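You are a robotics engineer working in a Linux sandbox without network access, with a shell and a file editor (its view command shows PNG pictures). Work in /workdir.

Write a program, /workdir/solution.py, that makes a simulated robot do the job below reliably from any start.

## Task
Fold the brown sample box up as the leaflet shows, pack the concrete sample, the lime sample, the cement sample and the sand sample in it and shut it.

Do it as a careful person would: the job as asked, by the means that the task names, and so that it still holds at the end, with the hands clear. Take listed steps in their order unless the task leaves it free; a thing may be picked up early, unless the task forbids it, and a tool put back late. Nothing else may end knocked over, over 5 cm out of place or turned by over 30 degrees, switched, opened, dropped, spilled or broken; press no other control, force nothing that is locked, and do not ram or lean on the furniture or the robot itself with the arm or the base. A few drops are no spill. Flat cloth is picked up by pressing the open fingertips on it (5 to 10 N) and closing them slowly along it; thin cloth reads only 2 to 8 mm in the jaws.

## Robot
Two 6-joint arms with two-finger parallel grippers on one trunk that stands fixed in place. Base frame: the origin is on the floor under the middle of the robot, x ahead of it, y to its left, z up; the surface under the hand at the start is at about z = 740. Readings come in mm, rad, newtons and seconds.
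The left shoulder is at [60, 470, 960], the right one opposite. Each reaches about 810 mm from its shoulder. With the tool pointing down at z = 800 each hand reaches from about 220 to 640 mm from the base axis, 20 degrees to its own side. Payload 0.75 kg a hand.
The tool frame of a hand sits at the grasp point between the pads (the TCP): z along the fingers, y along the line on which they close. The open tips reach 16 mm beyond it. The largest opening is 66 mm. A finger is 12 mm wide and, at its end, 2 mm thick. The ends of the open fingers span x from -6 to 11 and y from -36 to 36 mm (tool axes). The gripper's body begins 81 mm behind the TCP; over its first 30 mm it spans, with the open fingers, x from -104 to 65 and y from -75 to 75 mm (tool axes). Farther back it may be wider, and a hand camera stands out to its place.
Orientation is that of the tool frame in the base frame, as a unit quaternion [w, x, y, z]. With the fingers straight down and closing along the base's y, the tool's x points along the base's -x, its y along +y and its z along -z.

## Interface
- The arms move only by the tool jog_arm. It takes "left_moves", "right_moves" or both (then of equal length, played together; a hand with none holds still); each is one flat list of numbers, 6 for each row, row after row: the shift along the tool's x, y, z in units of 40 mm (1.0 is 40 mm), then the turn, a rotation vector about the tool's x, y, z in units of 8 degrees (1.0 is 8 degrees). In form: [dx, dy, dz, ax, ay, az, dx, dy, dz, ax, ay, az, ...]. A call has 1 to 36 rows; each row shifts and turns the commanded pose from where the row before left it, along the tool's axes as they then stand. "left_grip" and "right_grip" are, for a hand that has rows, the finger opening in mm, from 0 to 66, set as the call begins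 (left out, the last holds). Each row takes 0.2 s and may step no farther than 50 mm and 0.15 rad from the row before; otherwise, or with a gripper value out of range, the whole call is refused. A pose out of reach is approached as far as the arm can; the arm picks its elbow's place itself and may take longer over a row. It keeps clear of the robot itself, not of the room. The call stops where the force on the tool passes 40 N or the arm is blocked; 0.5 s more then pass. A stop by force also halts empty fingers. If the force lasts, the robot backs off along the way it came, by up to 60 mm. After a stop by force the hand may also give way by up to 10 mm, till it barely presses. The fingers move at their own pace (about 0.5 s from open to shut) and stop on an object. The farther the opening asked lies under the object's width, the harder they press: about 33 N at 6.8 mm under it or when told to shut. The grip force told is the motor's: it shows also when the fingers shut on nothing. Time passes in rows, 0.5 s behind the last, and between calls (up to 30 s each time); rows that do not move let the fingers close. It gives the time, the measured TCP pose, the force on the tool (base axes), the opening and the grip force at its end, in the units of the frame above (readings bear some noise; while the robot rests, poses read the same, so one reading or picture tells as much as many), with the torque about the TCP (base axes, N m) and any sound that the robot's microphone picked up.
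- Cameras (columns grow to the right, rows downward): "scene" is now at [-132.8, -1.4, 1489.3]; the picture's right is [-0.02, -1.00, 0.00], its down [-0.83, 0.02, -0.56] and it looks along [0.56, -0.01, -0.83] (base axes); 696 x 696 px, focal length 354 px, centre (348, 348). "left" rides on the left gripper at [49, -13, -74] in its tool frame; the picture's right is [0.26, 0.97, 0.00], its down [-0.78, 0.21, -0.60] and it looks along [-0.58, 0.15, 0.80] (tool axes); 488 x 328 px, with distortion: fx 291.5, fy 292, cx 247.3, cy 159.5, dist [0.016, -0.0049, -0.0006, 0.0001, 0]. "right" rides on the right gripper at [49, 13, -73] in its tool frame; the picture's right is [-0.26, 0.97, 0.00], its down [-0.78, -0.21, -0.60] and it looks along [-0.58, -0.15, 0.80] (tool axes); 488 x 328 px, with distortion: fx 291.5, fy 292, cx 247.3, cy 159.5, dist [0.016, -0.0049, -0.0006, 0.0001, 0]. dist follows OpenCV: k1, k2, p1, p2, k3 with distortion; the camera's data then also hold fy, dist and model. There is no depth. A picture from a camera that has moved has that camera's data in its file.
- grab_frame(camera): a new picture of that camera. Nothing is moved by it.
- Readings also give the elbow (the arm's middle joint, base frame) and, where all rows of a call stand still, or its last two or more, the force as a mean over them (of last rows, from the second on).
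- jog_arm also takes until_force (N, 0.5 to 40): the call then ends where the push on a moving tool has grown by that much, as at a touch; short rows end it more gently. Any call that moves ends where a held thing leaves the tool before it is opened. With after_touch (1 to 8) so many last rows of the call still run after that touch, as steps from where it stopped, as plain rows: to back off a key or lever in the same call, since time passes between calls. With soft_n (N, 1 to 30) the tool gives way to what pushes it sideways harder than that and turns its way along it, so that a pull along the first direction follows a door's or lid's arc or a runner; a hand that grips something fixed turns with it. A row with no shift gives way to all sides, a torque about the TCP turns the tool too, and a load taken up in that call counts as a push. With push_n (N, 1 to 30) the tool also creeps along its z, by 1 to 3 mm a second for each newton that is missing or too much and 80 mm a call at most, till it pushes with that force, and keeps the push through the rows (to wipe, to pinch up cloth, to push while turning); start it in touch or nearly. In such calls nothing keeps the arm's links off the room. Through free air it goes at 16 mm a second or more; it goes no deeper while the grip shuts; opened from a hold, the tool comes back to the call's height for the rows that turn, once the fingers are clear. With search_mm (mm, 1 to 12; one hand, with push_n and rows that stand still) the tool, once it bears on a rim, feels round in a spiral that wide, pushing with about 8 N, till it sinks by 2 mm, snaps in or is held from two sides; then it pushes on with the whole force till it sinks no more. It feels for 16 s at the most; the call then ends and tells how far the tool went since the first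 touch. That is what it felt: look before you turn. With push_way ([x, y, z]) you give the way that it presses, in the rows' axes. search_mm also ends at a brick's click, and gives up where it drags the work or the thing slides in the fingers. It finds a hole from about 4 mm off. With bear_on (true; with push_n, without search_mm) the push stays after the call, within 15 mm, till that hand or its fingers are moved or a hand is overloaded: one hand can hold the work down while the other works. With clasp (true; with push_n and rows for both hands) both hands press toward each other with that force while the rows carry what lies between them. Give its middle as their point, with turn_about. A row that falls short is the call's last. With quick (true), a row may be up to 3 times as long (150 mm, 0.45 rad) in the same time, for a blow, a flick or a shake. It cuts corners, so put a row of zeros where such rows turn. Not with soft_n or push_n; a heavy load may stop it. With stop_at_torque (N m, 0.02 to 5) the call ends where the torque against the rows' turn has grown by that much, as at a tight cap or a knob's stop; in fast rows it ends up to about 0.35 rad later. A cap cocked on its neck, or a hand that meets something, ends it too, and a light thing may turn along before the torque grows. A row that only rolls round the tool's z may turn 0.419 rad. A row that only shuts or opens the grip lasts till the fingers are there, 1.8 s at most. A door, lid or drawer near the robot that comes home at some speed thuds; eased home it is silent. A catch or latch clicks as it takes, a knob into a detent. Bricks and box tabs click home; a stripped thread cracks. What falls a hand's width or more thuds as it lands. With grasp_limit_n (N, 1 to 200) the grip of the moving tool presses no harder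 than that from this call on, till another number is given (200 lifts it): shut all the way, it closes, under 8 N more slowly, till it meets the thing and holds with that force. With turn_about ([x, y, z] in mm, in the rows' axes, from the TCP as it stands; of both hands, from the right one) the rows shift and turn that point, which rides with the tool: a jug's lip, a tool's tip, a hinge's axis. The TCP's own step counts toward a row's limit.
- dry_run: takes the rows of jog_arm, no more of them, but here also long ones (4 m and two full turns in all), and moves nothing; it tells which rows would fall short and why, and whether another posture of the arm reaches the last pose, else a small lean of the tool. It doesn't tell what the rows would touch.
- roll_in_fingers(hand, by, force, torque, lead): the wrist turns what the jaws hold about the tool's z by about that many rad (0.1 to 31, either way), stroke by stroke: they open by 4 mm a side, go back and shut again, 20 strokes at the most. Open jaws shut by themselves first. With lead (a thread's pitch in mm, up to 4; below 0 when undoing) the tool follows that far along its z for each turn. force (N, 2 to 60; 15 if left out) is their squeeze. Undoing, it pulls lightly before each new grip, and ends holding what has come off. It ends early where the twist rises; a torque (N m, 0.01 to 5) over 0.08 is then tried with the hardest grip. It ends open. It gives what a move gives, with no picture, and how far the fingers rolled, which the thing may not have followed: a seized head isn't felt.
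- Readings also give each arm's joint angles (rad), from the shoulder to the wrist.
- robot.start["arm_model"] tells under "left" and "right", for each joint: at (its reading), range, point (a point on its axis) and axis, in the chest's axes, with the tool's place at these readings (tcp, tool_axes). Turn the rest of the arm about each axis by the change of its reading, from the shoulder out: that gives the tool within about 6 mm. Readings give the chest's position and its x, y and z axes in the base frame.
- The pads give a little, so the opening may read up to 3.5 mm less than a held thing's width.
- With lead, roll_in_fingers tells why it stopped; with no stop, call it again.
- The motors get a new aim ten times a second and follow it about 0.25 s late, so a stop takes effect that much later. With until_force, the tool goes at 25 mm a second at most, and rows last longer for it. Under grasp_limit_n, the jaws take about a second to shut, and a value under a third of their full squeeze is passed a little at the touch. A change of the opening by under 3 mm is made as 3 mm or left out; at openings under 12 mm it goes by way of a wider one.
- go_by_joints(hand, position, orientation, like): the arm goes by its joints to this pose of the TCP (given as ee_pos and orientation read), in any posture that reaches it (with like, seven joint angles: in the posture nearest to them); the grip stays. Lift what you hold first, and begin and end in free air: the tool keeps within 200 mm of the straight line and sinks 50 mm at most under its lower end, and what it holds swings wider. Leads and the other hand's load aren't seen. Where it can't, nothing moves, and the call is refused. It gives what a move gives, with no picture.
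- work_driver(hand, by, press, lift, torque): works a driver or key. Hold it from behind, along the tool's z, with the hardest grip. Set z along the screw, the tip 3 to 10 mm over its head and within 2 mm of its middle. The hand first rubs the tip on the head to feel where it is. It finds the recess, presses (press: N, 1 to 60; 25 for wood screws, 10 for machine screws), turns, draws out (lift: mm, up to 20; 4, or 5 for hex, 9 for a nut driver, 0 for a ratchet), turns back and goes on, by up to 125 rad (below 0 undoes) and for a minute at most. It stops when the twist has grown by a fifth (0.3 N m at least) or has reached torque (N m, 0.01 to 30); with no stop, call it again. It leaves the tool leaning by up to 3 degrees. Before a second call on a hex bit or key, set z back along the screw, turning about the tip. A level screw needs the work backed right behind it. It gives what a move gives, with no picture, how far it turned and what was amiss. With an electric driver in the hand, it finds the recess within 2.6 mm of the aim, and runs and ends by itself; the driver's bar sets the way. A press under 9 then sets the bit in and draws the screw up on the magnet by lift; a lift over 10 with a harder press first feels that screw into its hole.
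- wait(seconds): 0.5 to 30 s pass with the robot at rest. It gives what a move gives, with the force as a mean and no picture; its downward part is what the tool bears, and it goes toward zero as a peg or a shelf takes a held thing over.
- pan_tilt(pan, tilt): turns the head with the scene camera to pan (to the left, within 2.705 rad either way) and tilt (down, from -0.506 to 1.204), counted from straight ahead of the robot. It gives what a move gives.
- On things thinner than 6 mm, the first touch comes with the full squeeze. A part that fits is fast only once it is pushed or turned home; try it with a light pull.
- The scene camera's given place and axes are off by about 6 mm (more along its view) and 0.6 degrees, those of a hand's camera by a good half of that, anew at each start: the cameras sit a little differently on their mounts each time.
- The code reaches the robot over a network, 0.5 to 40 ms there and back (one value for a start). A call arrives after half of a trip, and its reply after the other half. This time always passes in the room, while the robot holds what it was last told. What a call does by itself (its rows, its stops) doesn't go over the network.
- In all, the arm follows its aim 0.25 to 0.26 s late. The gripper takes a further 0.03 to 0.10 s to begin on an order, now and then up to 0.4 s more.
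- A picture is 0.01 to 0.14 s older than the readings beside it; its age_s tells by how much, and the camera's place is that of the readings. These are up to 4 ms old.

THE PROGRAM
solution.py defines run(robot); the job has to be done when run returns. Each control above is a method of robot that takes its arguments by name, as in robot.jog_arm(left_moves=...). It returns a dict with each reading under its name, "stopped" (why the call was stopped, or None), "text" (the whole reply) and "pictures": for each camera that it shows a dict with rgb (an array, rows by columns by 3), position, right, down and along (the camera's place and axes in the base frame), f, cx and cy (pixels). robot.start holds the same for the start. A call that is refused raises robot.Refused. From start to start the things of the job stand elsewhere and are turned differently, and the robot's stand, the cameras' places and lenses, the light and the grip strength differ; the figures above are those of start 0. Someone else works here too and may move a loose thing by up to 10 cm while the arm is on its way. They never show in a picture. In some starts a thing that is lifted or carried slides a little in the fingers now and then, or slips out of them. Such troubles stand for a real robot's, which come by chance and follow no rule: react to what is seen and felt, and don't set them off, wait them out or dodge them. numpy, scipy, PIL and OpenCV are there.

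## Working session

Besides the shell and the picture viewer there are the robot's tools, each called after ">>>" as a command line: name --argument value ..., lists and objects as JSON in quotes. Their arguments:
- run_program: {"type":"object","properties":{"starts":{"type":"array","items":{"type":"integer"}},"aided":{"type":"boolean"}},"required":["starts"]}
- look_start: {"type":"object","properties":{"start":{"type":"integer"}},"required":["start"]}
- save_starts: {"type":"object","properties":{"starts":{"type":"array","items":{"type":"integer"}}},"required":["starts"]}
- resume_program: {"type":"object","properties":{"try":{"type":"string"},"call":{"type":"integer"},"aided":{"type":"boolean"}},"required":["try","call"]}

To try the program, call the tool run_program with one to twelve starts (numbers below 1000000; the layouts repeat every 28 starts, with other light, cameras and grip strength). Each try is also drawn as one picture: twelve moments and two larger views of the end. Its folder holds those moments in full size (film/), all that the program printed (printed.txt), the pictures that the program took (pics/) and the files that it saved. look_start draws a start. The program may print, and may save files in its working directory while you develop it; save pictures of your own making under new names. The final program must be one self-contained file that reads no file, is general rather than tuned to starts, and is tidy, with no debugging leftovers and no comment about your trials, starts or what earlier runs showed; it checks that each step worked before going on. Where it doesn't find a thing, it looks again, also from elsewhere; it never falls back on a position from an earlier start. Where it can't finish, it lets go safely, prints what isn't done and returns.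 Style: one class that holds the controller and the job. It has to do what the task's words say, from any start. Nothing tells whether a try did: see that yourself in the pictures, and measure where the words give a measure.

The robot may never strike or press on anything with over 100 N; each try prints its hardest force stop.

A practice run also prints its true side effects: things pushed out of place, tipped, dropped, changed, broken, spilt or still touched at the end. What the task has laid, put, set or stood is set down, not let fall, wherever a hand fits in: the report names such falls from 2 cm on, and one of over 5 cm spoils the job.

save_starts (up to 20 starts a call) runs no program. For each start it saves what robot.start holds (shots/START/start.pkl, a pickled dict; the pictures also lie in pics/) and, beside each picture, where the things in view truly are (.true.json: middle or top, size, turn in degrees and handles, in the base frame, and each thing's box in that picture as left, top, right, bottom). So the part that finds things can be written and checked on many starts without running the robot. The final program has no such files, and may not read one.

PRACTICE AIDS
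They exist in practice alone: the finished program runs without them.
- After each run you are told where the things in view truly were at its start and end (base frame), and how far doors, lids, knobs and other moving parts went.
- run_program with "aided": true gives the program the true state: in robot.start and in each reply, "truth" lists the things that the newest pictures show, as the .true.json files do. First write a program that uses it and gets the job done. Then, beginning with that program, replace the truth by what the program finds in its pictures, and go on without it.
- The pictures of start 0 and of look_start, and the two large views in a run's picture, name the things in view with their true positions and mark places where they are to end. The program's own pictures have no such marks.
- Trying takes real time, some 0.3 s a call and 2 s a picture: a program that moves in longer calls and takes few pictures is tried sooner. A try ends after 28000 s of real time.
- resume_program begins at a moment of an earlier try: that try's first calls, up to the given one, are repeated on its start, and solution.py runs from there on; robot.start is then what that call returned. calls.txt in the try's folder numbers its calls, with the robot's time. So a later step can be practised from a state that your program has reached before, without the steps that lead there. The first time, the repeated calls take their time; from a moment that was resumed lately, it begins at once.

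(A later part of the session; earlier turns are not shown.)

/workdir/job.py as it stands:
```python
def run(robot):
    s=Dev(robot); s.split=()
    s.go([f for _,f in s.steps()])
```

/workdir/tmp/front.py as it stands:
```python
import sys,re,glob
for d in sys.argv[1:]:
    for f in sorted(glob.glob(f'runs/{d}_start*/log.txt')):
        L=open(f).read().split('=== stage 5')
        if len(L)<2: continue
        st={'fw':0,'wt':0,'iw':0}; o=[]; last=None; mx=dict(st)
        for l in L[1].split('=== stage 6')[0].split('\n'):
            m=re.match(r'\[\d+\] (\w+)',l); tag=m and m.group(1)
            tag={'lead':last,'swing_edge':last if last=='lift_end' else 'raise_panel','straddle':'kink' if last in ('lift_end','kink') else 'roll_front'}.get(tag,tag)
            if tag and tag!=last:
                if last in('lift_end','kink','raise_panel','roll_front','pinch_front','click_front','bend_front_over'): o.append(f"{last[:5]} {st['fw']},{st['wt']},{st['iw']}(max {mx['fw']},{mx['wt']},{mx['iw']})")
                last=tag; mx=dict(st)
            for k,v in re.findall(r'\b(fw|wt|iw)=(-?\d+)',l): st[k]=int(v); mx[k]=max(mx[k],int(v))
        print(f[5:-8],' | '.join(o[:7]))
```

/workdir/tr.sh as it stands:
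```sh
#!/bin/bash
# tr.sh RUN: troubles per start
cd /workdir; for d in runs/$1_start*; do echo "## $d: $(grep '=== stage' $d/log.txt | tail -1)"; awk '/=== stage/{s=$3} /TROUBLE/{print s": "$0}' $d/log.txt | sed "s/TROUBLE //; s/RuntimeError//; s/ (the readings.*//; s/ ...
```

>>> run_program --starts '[37,52,53,54,55,57,58,60,64,69,73,74]' --aided true

```text
start 37: the program ran to its end; ended at 1455 s after 791 calls; force stops 0; side effects: none; picture: runs/087_start37/film.png
truly, at the start (base frame, mm): brown sample box middle [432.0, 173.0, 741.0], turned -8.0 degrees; concrete sample middle [396.0, -290.0, 754.0], turned 147.0 degrees; brown sample box inside top [432.0, 175.0, 743.0], turned -8.0 degrees; lime sample middle [328.0, 555.0, 756.0], turned -99.0 degrees; cement sample middle [358.0, -118.0, 756.0], turned 172.0 degrees; sand sample middle [333.0, 440.0, 756.0], turned -50.0 degrees; brown sample box left lid wing middle [354.0, 369.0, 741.0], turned to 0.0 degrees (shut 90.0, open 0.0); brown sample box inner wall middle [413.0, 31.0, 741.0], turned to 0.0 degrees (shut 90.0, open 0.0); brown sample box left back ear middle [332.0, 279.0, 741.0], turned to 0.0 degrees (shut 90.0, open 0.0); brown sample box wall top middle [416.0, 56.0, 741.0], turned to -0.0 degrees (shut 90.0, open 0.0); brown sample box lid middle [455.0, 353.0, 741.0], turned to 0.0 degrees (shut 90.0, open 0.0); brown sample box front wall middle [419.0, 80.0, 741.0], turned to -0.0 degrees (shut 90.0, open 0.0); brown sample box left front ear middle [307.0, 93.0, 741.0], turned to -0.0 degrees (shut 90.0, open 0.0); brown sample box back wall middle [444.0, 265.0, 741.0], turned to -0.0 degrees (shut 90.0, open 0.0); brown sample box lid flap middle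 [466.0, 435.0, 741.0], turned to 0.0 degrees (shut 90.0, open 0.0); brown sample box left side middle [319.0, 188.0, 741.0], turned to 0.0 degrees (shut 90.0, open 0.0)
truly, at the end (base frame, mm): brown sample box middle [400.0, -19.0, 741.0], turned -1.0 degrees
truly, parts that move: brown sample box left lid wing turns from 90 (shut) to 0 (open) degrees: 0 at the start, 0 to 172 on the way, 99.8 at the end; brown sample box inner wall turns from 90 (shut) to 0 (open) degrees: 0 at the start, -1.5 to 109.7 on the way, 87.9 at the end; brown sample box left back ear turns from 90 (shut) to 0 (open) degrees: 0 at the start, -14.3 to 159.1 on the way, 91.1 at the end; brown sample box wall top turns from 90 (shut) to 0 (open) degrees: -0 at the start, -0.6 to 98.6 on the way, 91.1 at the end; brown sample box lid turns from 90 (shut) to 0 (open) degrees: 0 at the start, -0.5 to 94 on the way, 94 at the end; brown sample box front wall turns from 90 (shut) to 0 (open) degrees: -0 at the start, -0.1 to 90.7 on the way, 89.3 at the end; brown sample box left front ear turns from 90 (shut) to 0 (open) degrees: -0 at the start, -14.3 to 150 on the way, 89.5 at the end; brown sample box back wall turns from 90 (shut) to 0 (open) degrees: -0 at the start, -0.2 to 90.7 on the way, 87.2 at the end

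start 52: the program ran to its end; ended at 1690 s after 943 calls; force stops 2, the hardest at 41 N; side effects: none; picture: runs/087_start52/film.png
truly, at the start (base frame, mm): brown sample box middle [417.0, -46.0, 741.0], turned -171.0 degrees; concrete sample middle [317.0, -401.0, 754.0], turned 14.0 degrees; brown sample box inside top [417.0, -48.0, 743.0], turned -171.0 degrees; lime sample middle [371.0, 283.0, 756.0], turned 10.0 degrees; cement sample middle [496.0, -396.0, 756.0], turned 68.0 degrees; sand sample middle [476.0, 250.0, 756.0], turned -105.0 degrees; brown sample box right lid wing middle [343.0, -244.0, 741.0], turned to 0.0 degrees (shut 90.0, open 0.0); brown sample box right back ear middle [320.0, -155.0, 741.0], turned to 0.0 degrees (shut 90.0, open 0.0); brown sample box lid middle [445.0, -225.0, 741.0], turned to 0.0 degrees (shut 90.0, open 0.0); brown sample box back wall middle [431.0, -138.0, 741.0], turned to -0.0 degrees (shut 90.0, open 0.0); brown sample box lid flap middle [458.0, -308.0, 741.0], turned to 0.0 degrees (shut 90.0, open 0.0); brown sample box right side middle [305.0, -63.0, 741.0], turned to 0.0 degrees (shut 90.0, open 0.0); brown sample box right front ear middle [290.0, 31.0, 741.0], turned to -0.0 degrees (shut 90.0, open 0.0); brown sample box left lid wing middle [547.0, -212.0, 741.0], turned to 0.0 degrees (shut 90.0, open 0.0); brown sample box inner wall middle [395.0, 95.0, 741.0], turned to 0.0 degrees (shut 90.0, open 0.0); brown sample box wall top middle [398.0, 71.0, 741.0], turned to -0.0 degrees (shut 90.0, open 0.0)
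truly, at the end (base frame, mm): brown sample box inside top [389.0, 11.0, 743.0], turned -177.0 degrees; sand sample middle [430.0, 39.0, 759.0], turned -144.0 degrees
truly, parts that move: brown sample box right lid wing turns from 90 (shut) to 0 (open) degrees: 0 at the start, 0 to 172 on the way, 101.6 at the end; brown sample box right back ear turns from 90 (shut) to 0 (open) degrees: 0 at the start, -19.1 to 159.7 on the way, 89 at the end; brown sample box lid turns from 90 (shut) to 0 (open) degrees: 0 at the start, -0.4 to 95.6 on the way, 94.6 at the end; brown sample box back wall turns from 90 (shut) to 0 (open) degrees: -0 at the start, -1.4 to 90.7 on the way, 87.2 at the end; brown sample box lid flap turns from 90 (shut) to 0 (open) degrees: 0 at the start, 0 to 125.5 on the way, 84 at the end; brown sample box right side turns from 90 (shut) to 0 (open) degrees: 0 at the start, 0 to 142.7 on the way, 89.7 at the end; brown sample box right front ear turns from 90 (shut) to 0 (open) degrees: -0 at the start, -19.2 to 150.2 on the way, 89.5 at the end; brown sample box left lid wing turns from 90 (shut) to 0 (open) degrees: 0 at the start, 0 to 172 on the way, 100.6 at the end

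start 53: the program ran to its end; ended at 1455 s after 796 calls; force stops 0; side effects: none; picture: runs/087_start53/film.png
truly, at the start (base frame, mm): brown sample box middle [490.0, 5.0, 741.0], turned -169.0 degrees; concrete sample middle [486.0, -451.0, 754.0], turned 35.0 degrees; brown sample box inside top [490.0, 4.0, 743.0], turned -169.0 degrees; lime sample middle [392.0, 237.0, 756.0], turned -159.0 degrees; cement sample middle [633.0, -410.0, 756.0], turned -121.0 degrees; sand sample middle [627.0, 244.0, 756.0], turned -162.0 degrees; brown sample box right front ear middle [361.0, 78.0, 741.0], turned to -0.0 degrees (shut 90.0, open 0.0); brown sample box right side middle [379.0, -15.0, 741.0], turned to 0.0 degrees (shut 90.0, open 0.0); brown sample box front wall middle [473.0, 97.0, 741.0], turned to -0.0 degrees (shut 90.0, open 0.0); brown sample box wall top middle [468.0, 121.0, 741.0], turned to -0.0 degrees (shut 90.0, open 0.0); brown sample box inner wall middle [464.0, 146.0, 741.0], turned to 0.0 degrees (shut 90.0, open 0.0); brown sample box right lid wing middle [422.0, -195.0, 741.0], turned to 0.0 degrees (shut 90.0, open 0.0); brown sample box lid flap middle [539.0, -255.0, 741.0], turned to 0.0 degrees (shut 90.0, open 0.0); brown sample box lid middle [523.0, -173.0, 741.0], turned to 0.0 degrees (shut 90.0, open 0.0); brown sample box right back ear middle [396.0, -106.0, 741.0], turned to 0.0 degrees (shut 90.0, open 0.0); brown sample box back wall middle [507.0, -86.0, 741.0], turned to -0.0 degrees (shut 90.0, open 0.0)
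truly, at the end (base frame, mm): brown sample box inside top [400.0, 22.0, 743.0], turned -178.0 degrees; sand sample middle [437.0, 52.0, 759.0], turned 125.0 degrees
truly, parts that move: brown sample box right front ear turns from 90 (shut) to 0 (open) degrees: -0 at the start, -12.7 to 151.6 on the way, 89.5 at the end; brown sample box right side turns from 90 (shut) to 0 (open) degrees: 0 at the start, 0 to 140.5 on the way, 91 at the end; brown sample box front wall turns from 90 (shut) to 0 (open) degrees: -0 at the start, -0.1 to 91.3 on the way, 89.3 at the end; brown sample box wall top turns from 90 (shut) to 0 (open) degrees: -0 at the start, -0 to 102 on the way, 92.5 at the end; brown sample box inner wall turns from 90 (shut) to 0 (open) degrees: 0 at the start, -1.6 to 109.1 on the way, 86.5 at the end; brown sample box right lid wing turns from 90 (shut) to 0 (open) degrees: 0 at the start, 0 to 172 on the way, 99.1 at the end; brown sample box lid flap turns from 90 (shut) to 0 (open) degrees: 0 at the start, 0 to 122.3 on the way, 84 at the end; brown sample box lid turns from 90 (shut) to 0 (open) degrees: 0 at the start, -0.3 to 95.5 on the way, 95.4 at the end

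start 54: the program ran to its end; ended at 1433 s after 797 calls; force stops 0; side effects: none; picture: runs/087_start54/film.png
truly, at the start (base frame, mm): brown sample box middle [436.0, -29.0, 741.0], turned 34.0 degrees; concrete sample middle [516.0, -322.0, 754.0], turned 123.0 degrees; brown sample box inside top [435.0, -28.0, 743.0], turned 34.0 degrees; lime sample middle [426.0, 484.0, 756.0], turned -89.0 degrees; cement sample middle [317.0, -249.0, 756.0], turned 111.0 degrees; sand sample middle [515.0, 359.0, 756.0], turned 87.0 degrees; brown sample box right lid wing middle [419.0, 181.0, 741.0], turned to 0.0 degrees (shut 90.0, open 0.0); brown sample box lid flap middle [288.0, 190.0, 741.0], turned to 0.0 degrees (shut 90.0, open 0.0); brown sample box lid middle [335.0, 121.0, 741.0], turned to -0.0 degrees (shut 90.0, open 0.0); brown sample box right back ear middle [478.0, 110.0, 741.0], turned to 0.0 degrees (shut 90.0, open 0.0); brown sample box back wall middle [384.0, 48.0, 741.0], turned to -0.0 degrees (shut 90.0, open 0.0); brown sample box left side middle [342.0, -93.0, 741.0], turned to 0.0 degrees (shut 90.0, open 0.0); brown sample box left lid wing middle [248.0, 65.0, 741.0], turned to 0.0 degrees (shut 90.0, open 0.0); brown sample box left front ear middle [396.0, -172.0, 741.0], turned to -0.0 degrees (shut 90.0, open 0.0); brown sample box left back ear middle [291.0, -16.0, 741.0], turned to 0.0 degrees (shut 90.0, open 0.0); brown sample box right side middle [530.0, 34.0, 741.0], turned to 0.0 degrees (shut 90.0, open 0.0)
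truly, at the end (base frame, mm): brown sample box middle [392.0, -17.0, 741.0], turned 0.0 degrees; brown sample box inside top [392.0, -15.0, 743.0], turned 0.0 degrees
truly, parts that move: brown sample box right lid wing turns from 90 (shut) to 0 (open) degrees: 0 at the start, 0 to 172 on the way, 100.3 at the end; brown sample box lid flap turns from 90 (shut) to 0 (open) degrees: 0 at the start, 0 to 118.6 on the way, 84.1 at the end; brown sample box lid turns from 90 (shut) to 0 (open) degrees: -0 at the start, -0.5 to 95.4 on the way, 95.4 at the end; brown sample box right back ear turns from 90 (shut) to 0 (open) degrees: 0 at the start, -17.9 to 157.8 on the way, 90.6 at the end; brown sample box back wall turns from 90 (shut) to 0 (open) degrees: -0 at the start, -1.4 to 90.6 on the way, 87.3 at the end; brown sample box left side turns from 90 (shut) to 0 (open) degrees: 0 at the start, 0 to 143.8 on the way, 90.5 at the end; brown sample box left lid wing turns from 90 (shut) to 0 (open) degrees: 0 at the start, 0 to 172 on the way, 98.5 at the end; brown sample box left front ear turns from 90 (shut) to 0 (open) degrees: -0 at the start, -22.2 to 148.7 on the way, 89.6 at the end

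start 55: the program ran to its end; ended at 1529 s after 851 calls; force stops 0; side effects: none; picture: runs/087_start55/film.png
truly, at the start (base frame, mm): brown sample box middle [454.0, -43.0, 741.0], turned 164.0 degrees; concrete sample middle [330.0, -378.0, 754.0], turned -119.0 degrees; brown sample box inside top [453.0, -44.0, 743.0], turned 164.0 degrees; lime sample middle [494.0, 184.0, 756.0], turned -157.0 degrees; cement sample middle [511.0, -378.0, 756.0], turned -72.0 degrees; sand sample middle [662.0, 270.0, 756.0], turned -120.0 degrees; brown sample box lid middle [404.0, -217.0, 741.0], turned to 0.0 degrees (shut 90.0, open 0.0); brown sample box right lid wing middle [304.0, -191.0, 741.0], turned to 0.0 degrees (shut 90.0, open 0.0); brown sample box back wall middle [428.0, -132.0, 741.0], turned to -0.0 degrees (shut 90.0, open 0.0); brown sample box right back ear middle [320.0, -101.0, 741.0], turned to 0.0 degrees (shut 90.0, open 0.0); brown sample box lid flap middle [381.0, -297.0, 741.0], turned to 0.0 degrees (shut 90.0, open 0.0); brown sample box right front ear middle [372.0, 80.0, 741.0], turned to -0.0 degrees (shut 90.0, open 0.0); brown sample box left lid wing middle [502.0, -248.0, 741.0], turned to 0.0 degrees (shut 90.0, open 0.0); brown sample box right side middle [345.0, -12.0, 741.0], turned to 0.0 degrees (shut 90.0, open 0.0); brown sample box left back ear middle [537.0, -163.0, 741.0], turned to 0.0 degrees (shut 90.0, open 0.0); brown sample box front wall middle [480.0, 47.0, 741.0], turned to -0.0 degrees (shut 90.0, open 0.0)
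truly, at the end (base frame, mm): brown sample box inside top [395.0, 11.0, 743.0], turned -180.0 degrees; sand sample middle [428.0, 40.0, 759.0], turned 174.0 degrees
truly, parts that move: brown sample box lid turns from 90 (shut) to 0 (open) degrees: 0 at the start, -0.5 to 95.6 on the way, 95.5 at the end; brown sample box right lid wing turns from 90 (shut) to 0 (open) degrees: 0 at the start, 0 to 172 on the way, 99.1 at the end; brown sample box back wall turns from 90 (shut) to 0 (open) degrees: -0 at the start, -1.5 to 90.6 on the way, 87.3 at the end; brown sample box right back ear turns from 90 (shut) to 0 (open) degrees: 0 at the start, -9 to 157.4 on the way, 89.3 at the end; brown sample box lid flap turns from 90 (shut) to 0 (open) degrees: 0 at the start, 0 to 116.3 on the way, 84 at the end; brown sample box right front ear turns from 90 (shut) to 0 (open) degrees: -0 at the start, -9.1 to 148.5 on the way, 89.5 at the end; brown sample box left lid wing turns from 90 (shut) to 0 (open) degrees: 0 at the start, 0 to 166.9 on the way, 96.5 at the end; brown sample box right side turns from 90 (shut) to 0 (open) degrees: 0 at the start, 0 to 138.7 on the way, 91.5 at the end

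start 57: the program ran to its end; ended at 1385 s after 781 calls; force stops 0; side effects: none; picture: runs/087_start57/film.png
truly, at the start (base frame, mm): brown sample box middle [339.0, 13.0, 741.0], turned -172.0 degrees; concrete sample middle [426.0, -399.0, 754.0], turned -64.0 degrees; brown sample box inside top [339.0, 11.0, 743.0], turned -172.0 degrees; lime sample middle [482.0, 200.0, 756.0], turned 79.0 degrees; cement sample middle [499.0, -310.0, 756.0], turned 121.0 degrees; sand sample middle [489.0, 318.0, 756.0], turned -123.0 degrees; brown sample box lid flap middle [376.0, -249.0, 741.0], turned to 0.0 degrees (shut 90.0, open 0.0); brown sample box front wall middle [326.0, 105.0, 741.0], turned to -0.0 degrees (shut 90.0, open 0.0); brown sample box wall top middle [322.0, 130.0, 741.0], turned to -0.0 degrees (shut 90.0, open 0.0); brown sample box inner wall middle [319.0, 154.0, 741.0], turned to 0.0 degrees (shut 90.0, open 0.0); brown sample box lid middle [364.0, -167.0, 741.0], turned to 0.0 degrees (shut 90.0, open 0.0); brown sample box left lid wing middle [467.0, -155.0, 741.0], turned to 0.0 degrees (shut 90.0, open 0.0); brown sample box left front ear middle [437.0, 123.0, 741.0], turned to -0.0 degrees (shut 90.0, open 0.0); brown sample box right front ear middle [214.0, 92.0, 741.0], turned to -0.0 degrees (shut 90.0, open 0.0); brown sample box left side middle [451.0, 29.0, 741.0], turned to 0.0 degrees (shut 90.0, open 0.0); brown sample box right side middle [227.0, -3.0, 741.0], turned to 0.0 degrees (shut 90.0, open 0.0)
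truly, at the end (base frame, mm): brown sample box middle [292.0, -10.0, 741.0], turned -170.0 degrees; concrete sample middle [260.0, -43.0, 757.0], turned 10.0 degrees; brown sample box inside top [292.0, -11.0, 743.0], turned -170.0 degrees; lime sample middle [336.0, 38.0, 759.0], turned 41.0 degrees; cement sample middle [480.0, -323.0, 756.0], turned 98.0 degrees; sand sample middle [520.0, 405.0, 756.0], turned -108.0 degrees; brown sample box lid flap middle [328.0, -217.0, 864.0], turned to 55.5 degrees (shut 90.0, open 0.0); brown sample box right lid wing middle [235.0, -175.0, 819.0], turned to 99.7 degrees (shut 90.0, open 0.0); brown sample box lid middle [319.0, -168.0, 805.0], turned to 9.6 degrees (shut 90.0, open 0.0); brown sample box left lid wing middle [402.0, -146.0, 819.0], turned to 97.3 degrees (shut 90.0, open 0.0); leaflet middle [573.0, -196.0, 873.0], turned -74.0 degrees
truly, parts that move: brown sample box lid flap turns from 90 (shut) to 0 (open) degrees: 0 at the start, 0 to 109.6 on the way, 55.5 at the end; brown sample box front wall turns from 90 (shut) to 0 (open) degrees: -0 at the start, -0.1 to 90.9 on the way, 89.3 at the end; brown sample box wall top turns from 90 (shut) to 0 (open) degrees: -0 at the start, -0 to 100.5 on the way, 93.8 at the end; brown sample box inner wall turns from 90 (shut) to 0 (open) degrees: 0 at the start, -1.5 to 110.1 on the way, 85.3 at the end; brown sample box lid turns from 90 (shut) to 0 (open) degrees: 0 at the start, -0.3 to 32.5 on the way, 9.6 at the end; brown sample box left lid wing turns from 90 (shut) to 0 (open) degrees: 0 at the start, 0 to 172 on the way, 97.3 at the end; brown sample box left front ear turns from 90 (shut) to 0 (open) degrees: -0 at the start, -21.6 to 148.2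 on the way, 89.5 at the end; brown sample box right front ear turns from 90 (shut) to 0 (open) degrees: -0 at the start, -23.9 to 152.9 on the way, 89.6 at the end

start 58: the program ran to its end; ended at 1485 s after 820 calls; force stops 0; side effects: none; picture: runs/087_start58/film.png
truly, at the start (base frame, mm): brown sample box middle [463.0, -75.0, 741.0], turned 40.0 degrees; concrete sample middle [290.0, -285.0, 754.0], turned 80.0 degrees; brown sample box inside top [462.0, -74.0, 743.0], turned 40.0 degrees; lime sample middle [488.0, 213.0, 756.0], turned -27.0 degrees; cement sample middle [478.0, -320.0, 756.0], turned 76.0 degrees; sand sample middle [658.0, 345.0, 756.0], turned 80.0 degrees; brown sample box right lid wing middle [423.0, 132.0, 741.0], turned to 0.0 degrees (shut 90.0, open 0.0); brown sample box lid flap middle [292.0, 128.0, 741.0], turned to 0.0 degrees (shut 90.0, open 0.0); brown sample box lid middle [346.0, 64.0, 741.0], turned to 0.0 degrees (shut 90.0, open 0.0); brown sample box right back ear middle [489.0, 69.0, 741.0], turned to 0.0 degrees (shut 90.0, open 0.0); brown sample box back wall middle [403.0, -4.0, 741.0], turned to -0.0 degrees (shut 90.0, open 0.0); brown sample box left side middle [376.0, -148.0, 741.0], turned to 0.0 degrees (shut 90.0, open 0.0); brown sample box left front ear middle [438.0, -221.0, 741.0], turned to -0.0 degrees (shut 90.0, open 0.0); brown sample box left lid wing middle [265.0, -1.0, 741.0], turned to 0.0 degrees (shut 90.0, open 0.0); brown sample box left back ear middle [317.0, -77.0, 741.0], turned to 0.0 degrees (shut 90.0, open 0.0); brown sample box front wall middle [523.0, -146.0, 741.0], turned to -0.0 degrees (shut 90.0, open 0.0)
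truly, at the end (base frame, mm): brown sample box middle [382.0, -17.0, 741.0], turned -1.0 degrees; brown sample box inside top [382.0, -15.0, 743.0], turned -1.0 degrees
truly, parts that move: brown sample box right lid wing turns from 90 (shut) to 0 (open) degrees: 0 at the start, 0 to 172 on the way, 99.4 at the end; brown sample box lid flap turns from 90 (shut) to 0 (open) degrees: 0 at the start, 0 to 126.5 on the way, 89.1 at the end; brown sample box lid turns from 90 (shut) to 0 (open) degrees: 0 at the start, -0.4 to 95.5 on the way, 95.5 at the end; brown sample box right back ear turns from 90 (shut) to 0 (open) degrees: 0 at the start, -71.5 to 158.8 on the way, 85.7 at the end; brown sample box back wall turns from 90 (shut) to 0 (open) degrees: -0 at the start, -0.5 to 90.7 on the way, 87.3 at the end; brown sample box left side turns from 90 (shut) to 0 (open) degrees: 0 at the start, 0 to 140.3 on the way, 89.7 at the end; brown sample box left front ear turns from 90 (shut) to 0 (open) degrees: -0 at the start, -12.5 to 153 on the way, 89.5 at the end; brown sample box left lid wing turns from 90 (shut) to 0 (open) degrees: 0 at the start, 0 to 172 on the way, 98.5 at the end

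start 60: the program ran to its end; ended at 1383 s after 763 calls; force stops 0; side effects: none; picture: runs/087_start60/film.png
truly, at the start (base frame, mm): brown sample box middle [364.0, 51.0, 741.0], turned -173.0 degrees; concrete sample middle [325.0, -304.0, 754.0], turned 103.0 degrees; brown sample box inside top [365.0, 49.0, 743.0], turned -173.0 degrees; lime sample middle [300.0, 296.0, 756.0], turned -30.0 degrees; cement sample middle [280.0, -420.0, 756.0], turned 143.0 degrees; sand sample middle [547.0, 325.0, 756.0], turned -169.0 degrees; brown sample box right lid wing middle [286.0, -145.0, 741.0], turned to 0.0 degrees (shut 90.0, open 0.0); brown sample box lid middle [388.0, -129.0, 741.0], turned to 0.0 degrees (shut 90.0, open 0.0); brown sample box front wall middle [352.0, 143.0, 741.0], turned to -0.0 degrees (shut 90.0, open 0.0); brown sample box wall top middle [349.0, 168.0, 741.0], turned to -0.0 degrees (shut 90.0, open 0.0); brown sample box inner wall middle [346.0, 192.0, 741.0], turned to 0.0 degrees (shut 90.0, open 0.0); brown sample box right back ear middle [264.0, -56.0, 741.0], turned to 0.0 degrees (shut 90.0, open 0.0); brown sample box lid flap middle [399.0, -212.0, 741.0], turned to 0.0 degrees (shut 90.0, open 0.0); brown sample box back wall middle [377.0, -42.0, 741.0], turned to -0.0 degrees (shut 90.0, open 0.0); brown sample box right front ear middle [240.0, 131.0, 741.0], turned to -0.0 degrees (shut 90.0, open 0.0); brown sample box right side middle [252.0, 36.0, 741.0], turned to 0.0 degrees (shut 90.0, open 0.0)
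truly, at the end (base frame, mm): brown sample box inside top [396.0, 12.0, 743.0], turned 179.0 degrees; sand sample middle [430.0, 41.0, 759.0], turned 116.0 degrees
truly, parts that move: brown sample box right lid wing turns from 90 (shut) to 0 (open) degrees: 0 at the start, 0 to 172 on the way, 99.3 at the end; brown sample box lid turns from 90 (shut) to 0 (open) degrees: 0 at the start, -0.4 to 94.9 on the way, 94.5 at the end; brown sample box front wall turns from 90 (shut) to 0 (open) degrees: -0 at the start, -0.1 to 91.8 on the way, 89.3 at the end; brown sample box wall top turns from 90 (shut) to 0 (open) degrees: -0 at the start, -0 to 103.6 on the way, 91.5 at the end; brown sample box inner wall turns from 90 (shut) to 0 (open) degrees: 0 at the start, -1.6 to 108.8 on the way, 87.5 at the end; brown sample box right back ear turns from 90 (shut) to 0 (open) degrees: 0 at the start, -14.4 to 161.6 on the way, 90.2 at the end; brown sample box lid flap turns from 90 (shut) to 0 (open) degrees: 0 at the start, 0 to 124.5 on the way, 90.7 at the end; brown sample box back wall turns from 90 (shut) to 0 (open) degrees: -0 at the start, -1.5 to 90.6 on the way, 87.3 at the end

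start 64: the program ran to its end; ended at 1444 s after 785 calls; force stops 0; side effects: none; picture: runs/087_start64/film.png
truly, at the start (base frame, mm): brown sample box middle [391.0, -14.0, 741.0], turned -153.0 degrees; concrete sample middle [355.0, -334.0, 754.0], turned -129.0 degrees; brown sample box inside top [392.0, -16.0, 743.0], turned -153.0 degrees; lime sample middle [519.0, 252.0, 756.0], turned -145.0 degrees; cement sample middle [306.0, -427.0, 756.0], turned -164.0 degrees; sand sample middle [370.0, 287.0, 756.0], turned 167.0 degrees; brown sample box right lid wing middle [384.0, -225.0, 741.0], turned to 0.0 degrees (shut 90.0, open 0.0); brown sample box left front ear middle [447.0, 122.0, 741.0], turned to -0.0 degrees (shut 90.0, open 0.0); brown sample box lid flap middle [513.0, -250.0, 741.0], turned to 0.0 degrees (shut 90.0, open 0.0); brown sample box inner wall middle [325.0, 112.0, 741.0], turned to 0.0 degrees (shut 90.0, open 0.0); brown sample box wall top middle [336.0, 90.0, 741.0], turned to -0.0 degrees (shut 90.0, open 0.0); brown sample box lid middle [474.0, -175.0, 741.0], turned to 0.0 degrees (shut 90.0, open 0.0); brown sample box front wall middle [348.0, 68.0, 741.0], turned to -0.0 degrees (shut 90.0, open 0.0); brown sample box left side middle [491.0, 38.0, 741.0], turned to 0.0 degrees (shut 90.0, open 0.0); brown sample box right back ear middle [333.0, -149.0, 741.0], turned to 0.0 degrees (shut 90.0, open 0.0); brown sample box back wall middle [434.0, -97.0, 741.0], turned to -0.0 degrees (shut 90.0, open 0.0)
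truly, at the end (base frame, mm): sand sample middle [433.0, 42.0, 759.0], turned 67.0 degrees
truly, parts that move: brown sample box right lid wing turns from 90 (shut) to 0 (open) degrees: 0 at the start, 0 to 172 on the way, 99.6 at the end; brown sample box left front ear turns from 90 (shut) to 0 (open) degrees: -0 at the start, -11.7 to 149.2 on the way, 89.5 at the end; brown sample box lid flap turns from 90 (shut) to 0 (open) degrees: 0 at the start, 0 to 122.9 on the way, 84.5 at the end; brown sample box inner wall turns from 90 (shut) to 0 (open) degrees: 0 at the start, -1.5 to 108.7 on the way, 87.8 at the end; brown sample box wall top turns from 90 (shut) to 0 (open) degrees: -0 at the start, -0 to 102.8 on the way, 91.3 at the end; brown sample box lid turns from 90 (shut) to 0 (open) degrees: 0 at the start, -0.4 to 95.3 on the way, 95 at the end; brown sample box front wall turns from 90 (shut) to 0 (open) degrees: -0 at the start, -0 to 91.4 on the way, 89.3 at the end; brown sample box left side turns from 90 (shut) to 0 (open) degrees: 0 at the start, 0 to 140 on the way, 89.7 at the end

start 69: the program ran to its end; ended at 1375 s after 751 calls; force stops 0; side effects: none; picture: runs/087_start69/film.png
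truly, at the start (base frame, mm): brown sample box middle [459.0, 122.0, 741.0], turned 180.0 degrees; concrete sample middle [623.0, -381.0, 754.0], turned 55.0 degrees; brown sample box inside top [459.0, 120.0, 743.0], turned 180.0 degrees; lime sample middle [533.0, 450.0, 756.0], turned 155.0 degrees; cement sample middle [445.0, -344.0, 756.0], turned -9.0 degrees; sand sample middle [581.0, 326.0, 756.0], turned 11.0 degrees; brown sample box inner wall middle [459.0, 264.0, 741.0], turned to 0.0 degrees (shut 90.0, open 0.0); brown sample box wall top middle [459.0, 240.0, 741.0], turned to -0.0 degrees (shut 90.0, open 0.0); brown sample box front wall middle [459.0, 215.0, 741.0], turned to -0.0 degrees (shut 90.0, open 0.0); brown sample box left front ear middle [572.0, 217.0, 741.0], turned to -0.0 degrees (shut 90.0, open 0.0); brown sample box right lid wing middle [356.0, -62.0, 741.0], turned to 0.0 degrees (shut 90.0, open 0.0); brown sample box right front ear middle [346.0, 217.0, 741.0], turned to -0.0 degrees (shut 90.0, open 0.0); brown sample box right back ear middle [346.0, 29.0, 741.0], turned to 0.0 degrees (shut 90.0, open 0.0); brown sample box lid middle [459.0, -60.0, 741.0], turned to 0.0 degrees (shut 90.0, open 0.0); brown sample box lid flap middle [459.0, -143.0, 741.0], turned to 0.0 degrees (shut 90.0, open 0.0); brown sample box left side middle [572.0, 122.0, 741.0], turned to 0.0 degrees (shut 90.0, open 0.0)
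truly, at the end (base frame, mm): brown sample box inside top [407.0, 7.0, 743.0], turned -179.0 degrees; sand sample middle [446.0, 35.0, 759.0], turned -27.0 degrees
truly, parts that move: brown sample box inner wall turns from 90 (shut) to 0 (open) degrees: 0 at the start, -1.6 to 109.6 on the way, 88.9 at the end; brown sample box wall top turns from 90 (shut) to 0 (open) degrees: -0 at the start, -0 to 98.4 on the way, 90.2 at the end; brown sample box front wall turns from 90 (shut) to 0 (open) degrees: -0 at the start, -0.1 to 91.5 on the way, 89.3 at the end; brown sample box left front ear turns from 90 (shut) to 0 (open) degrees: -0 at the start, -12.8 to 148.8 on the way, 89.5 at the end; brown sample box right lid wing turns from 90 (shut) to 0 (open) degrees: 0 at the start, 0 to 172 on the way, 99.2 at the end; brown sample box right front ear turns from 90 (shut) to 0 (open) degrees: -0 at the start, -18.2 to 147.2 on the way, 89.5 at the end; brown sample box right back ear turns from 90 (shut) to 0 (open) degrees: 0 at the start, -18.1 to 157.4 on the way, 89.8 at the end; brown sample box lid turns from 90 (shut) to 0 (open) degrees: 0 at the start, -0.4 to 95.6 on the way, 95.4 at the end

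start 73: the program ran to its end; ended at 1357 s after 740 calls; force stops 0; side effects: none; picture: runs/087_start73/film.png
truly, at the start (base frame, mm): brown sample box middle [391.0, 48.0, 741.0], turned 176.0 degrees; concrete sample middle [378.0, -331.0, 754.0], turned 176.0 degrees; brown sample box inside top [391.0, 47.0, 743.0], turned 176.0 degrees; lime sample middle [557.0, 234.0, 756.0], turned 34.0 degrees; cement sample middle [508.0, -288.0, 756.0], turned -67.0 degrees; sand sample middle [570.0, 378.0, 756.0], turned -175.0 degrees; brown sample box lid middle [377.0, -133.0, 741.0], turned to 0.0 degrees (shut 90.0, open 0.0); brown sample box right lid wing middle [274.0, -128.0, 741.0], turned to 0.0 degrees (shut 90.0, open 0.0); brown sample box back wall middle [384.0, -45.0, 741.0], turned to -0.0 degrees (shut 90.0, open 0.0); brown sample box lid flap middle [371.0, -216.0, 741.0], turned to 0.0 degrees (shut 90.0, open 0.0); brown sample box right back ear middle [271.0, -36.0, 741.0], turned to 0.0 degrees (shut 90.0, open 0.0); brown sample box right side middle [278.0, 57.0, 741.0], turned to 0.0 degrees (shut 90.0, open 0.0); brown sample box right front ear middle [285.0, 152.0, 741.0], turned to -0.0 degrees (shut 90.0, open 0.0); brown sample box left lid wing middle [480.0, -143.0, 741.0], turned to 0.0 degrees (shut 90.0, open 0.0); brown sample box front wall middle [398.0, 141.0, 741.0], turned to -0.0 degrees (shut 90.0, open 0.0); brown sample box left back ear middle [496.0, -53.0, 741.0], turned to 0.0 degrees (shut 90.0, open 0.0)
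truly, at the end (base frame, mm): brown sample box inside top [389.0, 8.0, 743.0], turned -179.0 degrees; sand sample middle [425.0, 36.0, 759.0], turned 110.0 degrees
truly, parts that move: brown sample box lid turns from 90 (shut) to 0 (open) degrees: 0 at the start, -0.3 to 95.6 on the way, 95.4 at the end; brown sample box right lid wing turns from 90 (shut) to 0 (open) degrees: 0 at the start, 0 to 172 on the way, 98.3 at the end; brown sample box back wall turns from 90 (shut) to 0 (open) degrees: -0 at the start, -1.3 to 90.6 on the way, 87.3 at the end; brown sample box lid flap turns from 90 (shut) to 0 (open) degrees: 0 at the start, 0 to 122.3 on the way, 84 at the end; brown sample box right back ear turns from 90 (shut) to 0 (open) degrees: 0 at the start, -19.3 to 157.7 on the way, 90.1 at the end; brown sample box right side turns from 90 (shut) to 0 (open) degrees: 0 at the start, 0 to 142.8 on the way, 89.7 at the end; brown sample box right front ear turns from 90 (shut) to 0 (open) degrees: -0 at the start, -19.3 to 149.2 on the way, 89.5 at the end; brown sample box left lid wing turns from 90 (shut) to 0 (open) degrees: 0 at the start, 0 to 172 on the way, 100 at the end

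start 74: the program ran to its end; ended at 1470 s after 807 calls; force stops 0; side effects: none; picture: runs/087_start74/film.png
truly, at the start (base frame, mm): brown sample box middle [486.0, -92.0, 741.0], turned 140.0 degrees; concrete sample middle [667.0, -407.0, 754.0], turned 75.0 degrees; brown sample box inside top [485.0, -94.0, 743.0], turned 140.0 degrees; lime sample middle [484.0, 342.0, 756.0], turned -167.0 degrees; cement sample middle [529.0, -417.0, 756.0], turned 71.0 degrees; sand sample middle [616.0, 256.0, 756.0], turned 174.0 degrees; brown sample box lid middle [368.0, -230.0, 741.0], turned to 0.0 degrees (shut 90.0, open 0.0); brown sample box back wall middle [425.0, -163.0, 741.0], turned to -0.0 degrees (shut 90.0, open 0.0); brown sample box right lid wing middle [288.0, -165.0, 741.0], turned to 0.0 degrees (shut 90.0, open 0.0); brown sample box right back ear middle [340.0, -89.0, 741.0], turned to 0.0 degrees (shut 90.0, open 0.0); brown sample box lid flap middle [314.0, -294.0, 741.0], turned to 0.0 degrees (shut 90.0, open 0.0); brown sample box left lid wing middle [445.0, -299.0, 741.0], turned to 0.0 degrees (shut 90.0, open 0.0); brown sample box left back ear middle [512.0, -236.0, 741.0], turned to 0.0 degrees (shut 90.0, open 0.0); brown sample box right side middle [400.0, -19.0, 741.0], turned to 0.0 degrees (shut 90.0, open 0.0); brown sample box right front ear middle [462.0, 54.0, 741.0], turned to -0.0 degrees (shut 90.0, open 0.0); brown sample box left side middle [572.0, -166.0, 741.0], turned to 0.0 degrees (shut 90.0, open 0.0)
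truly, at the end (base frame, mm): brown sample box inside top [391.0, 10.0, 743.0], turned -180.0 degrees; sand sample middle [428.0, 39.0, 759.0], turned 101.0 degrees
truly, parts that move: brown sample box lid turns from 90 (shut) to 0 (open) degrees: 0 at the start, -0.4 to 95.6 on the way, 95.5 at the end; brown sample box back wall turns from 90 (shut) to 0 (open) degrees: -0 at the start, -1.6 to 90.6 on the way, 87.3 at the end; brown sample box right lid wing turns from 90 (shut) to 0 (open) degrees: 0 at the start, 0 to 172 on the way, 97.9 at the end; brown sample box right back ear turns from 90 (shut) to 0 (open) degrees: 0 at the start, -14 to 159.1 on the way, 90.4 at the end; brown sample box lid flap turns from 90 (shut) to 0 (open) degrees: 0 at the start, 0 to 119.3 on the way, 84 at the end; brown sample box left lid wing turns from 90 (shut) to 0 (open) degrees: 0 at the start, 0 to 172 on the way, 100 at the end; brown sample box left back ear turns from 90 (shut) to 0 (open) degrees: 0 at the start, -20.9 to 157.2 on the way, 90.1 at the end; brown sample box right side turns from 90 (shut) to 0 (open) degrees: 0 at the start, 0 to 141.1 on the way, 89.7 at the end
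```

```bash
cd /workdir; ./tr.sh 087; python3 tmp/front.py 087 | cut -c1-190
```

```text
## runs/087_start37: === stage 12 after call 791
## runs/087_start52: === stage 12 after call 943
5: straddle<roll_front<fold_front ('stopped in row 2 (left hand): the held thing left the tool
6: swing_edge<raise_panel<fold_wing ('stopped in row 5 (right hand): the force on the tool passed its limit at 41 N
6: raise_panel<fold_wing ('stopped in row 1 (right hand): the force on the tool passed its limit at 40 N
## runs/087_start53: === stage 12 after call 796
## runs/087_start54: === stage 12 after call 797
## runs/087_start55: === stage 12 after call 851
1: carry<set_aside<clear_space<bring_box<fold_side ('stopped in row 11 (left hand): the held thing left the tool
## runs/087_start57: === stage 10 after call 658
10: reach_for<carry<set_aside<clear_space<bring_box<pack ('the concrete sample is no longer where it was')
10: reach_for<carry<set_aside<clear_space<bring_box<pack ('the concrete sample is no longer where it was')
10: reach_for<carry<set_aside<clear_space<bring_box<pack ('the concrete sample is no longer where it was')
## runs/087_start58: === stage 12 after call 820
## runs/087_start60: === stage 12 after call 763
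## runs/087_start64: === stage 12 after call 785
## runs/087_start69: === stage 12 after call 751
10: carry<pack ('stopped in row 9 (right hand): the held thing left the tool
## runs/087_start73: === stage 12 after call 740
## runs/087_start74: === stage 12 after call 807
087_start37 lift_ 36,23,12(max 36,23,12) | kink 7,51,2(max 36,93,13) | raise 39,52,2(max 76,56,2) | roll_ 88,71,103(max 91,99,103) | pinch 90,80,98(max 90,80,110)
087_start52 lift_ 35,38,4(max 35,50,9) | kink 9,50,2(max 35,92,8) | raise 40,51,2(max 76,58,2) | roll_ 90,98,57(max 92,98,57) | roll_ 88,84,81(max 91,97,81) | pinch 90,81,98(max 90,84,110)
087_start53 lift_ 33,39,5(max 33,51,9) | kink 7,56,2(max 33,101,9) | raise 38,56,2(max 78,59,2) | roll_ 88,79,88(max 91,99,88) | pinch 90,81,98(max 90,81,109)
087_start54 lift_ 29,48,5(max 29,58,9) | kink 7,57,2(max 29,103,9) | raise 40,57,2(max 81,69,2) | roll_ 88,89,72(max 91,99,72) | pinch 90,82,97(max 90,89,108)
087_start55 lift_ 28,43,6(max 28,54,10) | kink 7,50,2(max 28,91,11) | raise 38,50,2(max 75,56,2) | roll_ 88,81,84(max 91,98,84) | pinch 90,81,98(max 90,81,109)
087_start57 lift_ 35,33,7(max 35,33,7) | kink 8,55,2(max 35,100,12) | raise 42,56,2(max 82,61,2) | roll_ 89,86,77(max 91,98,77) | pinch 90,81,98(max 90,86,110)
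087_start58 lift_ 38,36,4(max 39,46,8) | kink 7,58,3(max 38,104,8) | raise 39,58,3(max 82,61,3) | roll_ 90,70,107(max 91,99,107) | pinch 90,80,99(max 90,80,107)
087_start60 lift_ 31,43,5(max 31,55,10) | kink 6,57,2(max 31,103,9) | raise 40,57,2(max 80,59,2) | roll_ 88,85,79(max 92,97,79) | pinch 90,80,98(max 90,85,109)
087_start64 lift_ 24,47,6(max 24,57,11) | kink 6,57,2(max 24,102,9) | raise 40,57,2(max 77,62,2) | roll_ 88,88,74(max 91,97,74) | pinch 90,81,98(max 90,88,109)
087_start69 lift_ 33,32,8(max 33,32,8) | kink 8,53,1(max 33,97,12) | raise 41,53,1(max 81,57,1) | roll_ 89,93,66(max 92,98,66) | pinch 90,81,98(max 90,93,110)
087_start73 lift_ 30,35,9(max 30,35,9) | kink 8,52,2(max 30,93,12) | raise 40,52,2(max 78,60,2) | roll_ 89,90,70(max 91,98,70) | pinch 90,80,99(max 90,90,109)
087_start74 lift_ 30,43,5(max 30,56,10) | kink 8,55,2(max 30,100,10) | raise 40,56,2(max 78,68,2) | roll_ 88,79,88(max 91,98,88) | pinch 90,80,99(max 90,80,110)
```

```bash
cd /workdir && ls && wc -l src/*.py && ls -d runs/* 2>/dev/null | tail -15; cat tr.sh st.sh mk.py
```

```text
allmock.sh
dev.py
ed.py
fit0.py
job.py
job_lid.py
job_std.py
last.sh
lg.sh
lib0.py
lib1.py
lib2.py
mk.py
mock.py
mont.py
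pics
runs
shots
solution.py
src
st.sh
start0
tmp
tr.sh
v.sh
  246 src/a_head.py
  276 src/b_ctrl.py
  155 src/c_sight.py
  168 src/d_find.py
  233 src/e_tools.py
  181 src/f_carry.py
  374 src/g_fold.py
  156 src/h_shut.py
   92 src/x_run.py
 1881 total
runs/084_start51
runs/085_start46
runs/086_start46
runs/087_start37
runs/087_start52
runs/087_start53
runs/087_start54
runs/087_start55
runs/087_start57
runs/087_start58
runs/087_start60
runs/087_start64
runs/087_start69
runs/087_start73
runs/087_start74
#!/bin/bash
# tr.sh RUN: troubles per start
cd /workdir; for d in runs/$1_start*; do echo "## $d: $(grep '=== stage' $d/log.txt | tail -1)"; awk '/=== stage/{s=$3} /TROUBLE/{print s": "$0}' $d/log.txt | sed "s/TROUBLE //; s/RuntimeError//; s/ (the readings.*//; s/; the commanded.*//; s/ < /</g" | cut -c1-170; done
#!/bin/bash
# st.sh RUN START STAGE: that stage's log
cd /workdir; sed 's/  */ /g' runs/$1_start$2/log.txt | awk -v k=$3 '/=== stage/{p=($3==k)} p' | sed 's/; the commanded.*//; s/ (the readings.*//' | cut -c1-${W:-150}
import sys,pickle,glob
src=''.join(open(f).read() for f in sorted(glob.glob('src/[a-y]_*.py')))+open('dev.py').read()
if len(sys.argv)>2:
    S=pickle.load(open(f'runs/{sys.argv[1]}/states.pkl','rb')); c,b=S[int(sys.argv[2])]
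    if len(sys.argv)>3: d=pickle.loads(b); d['stage']=int(sys.argv[3]); b=pickle.dumps(d)
    src+=f'STATE={b!r}\n'; print('resume at call',c)
open('solution.py','w').write(src+open('job.py').read()); compile(open('solution.py').read(),'s','exec')
```

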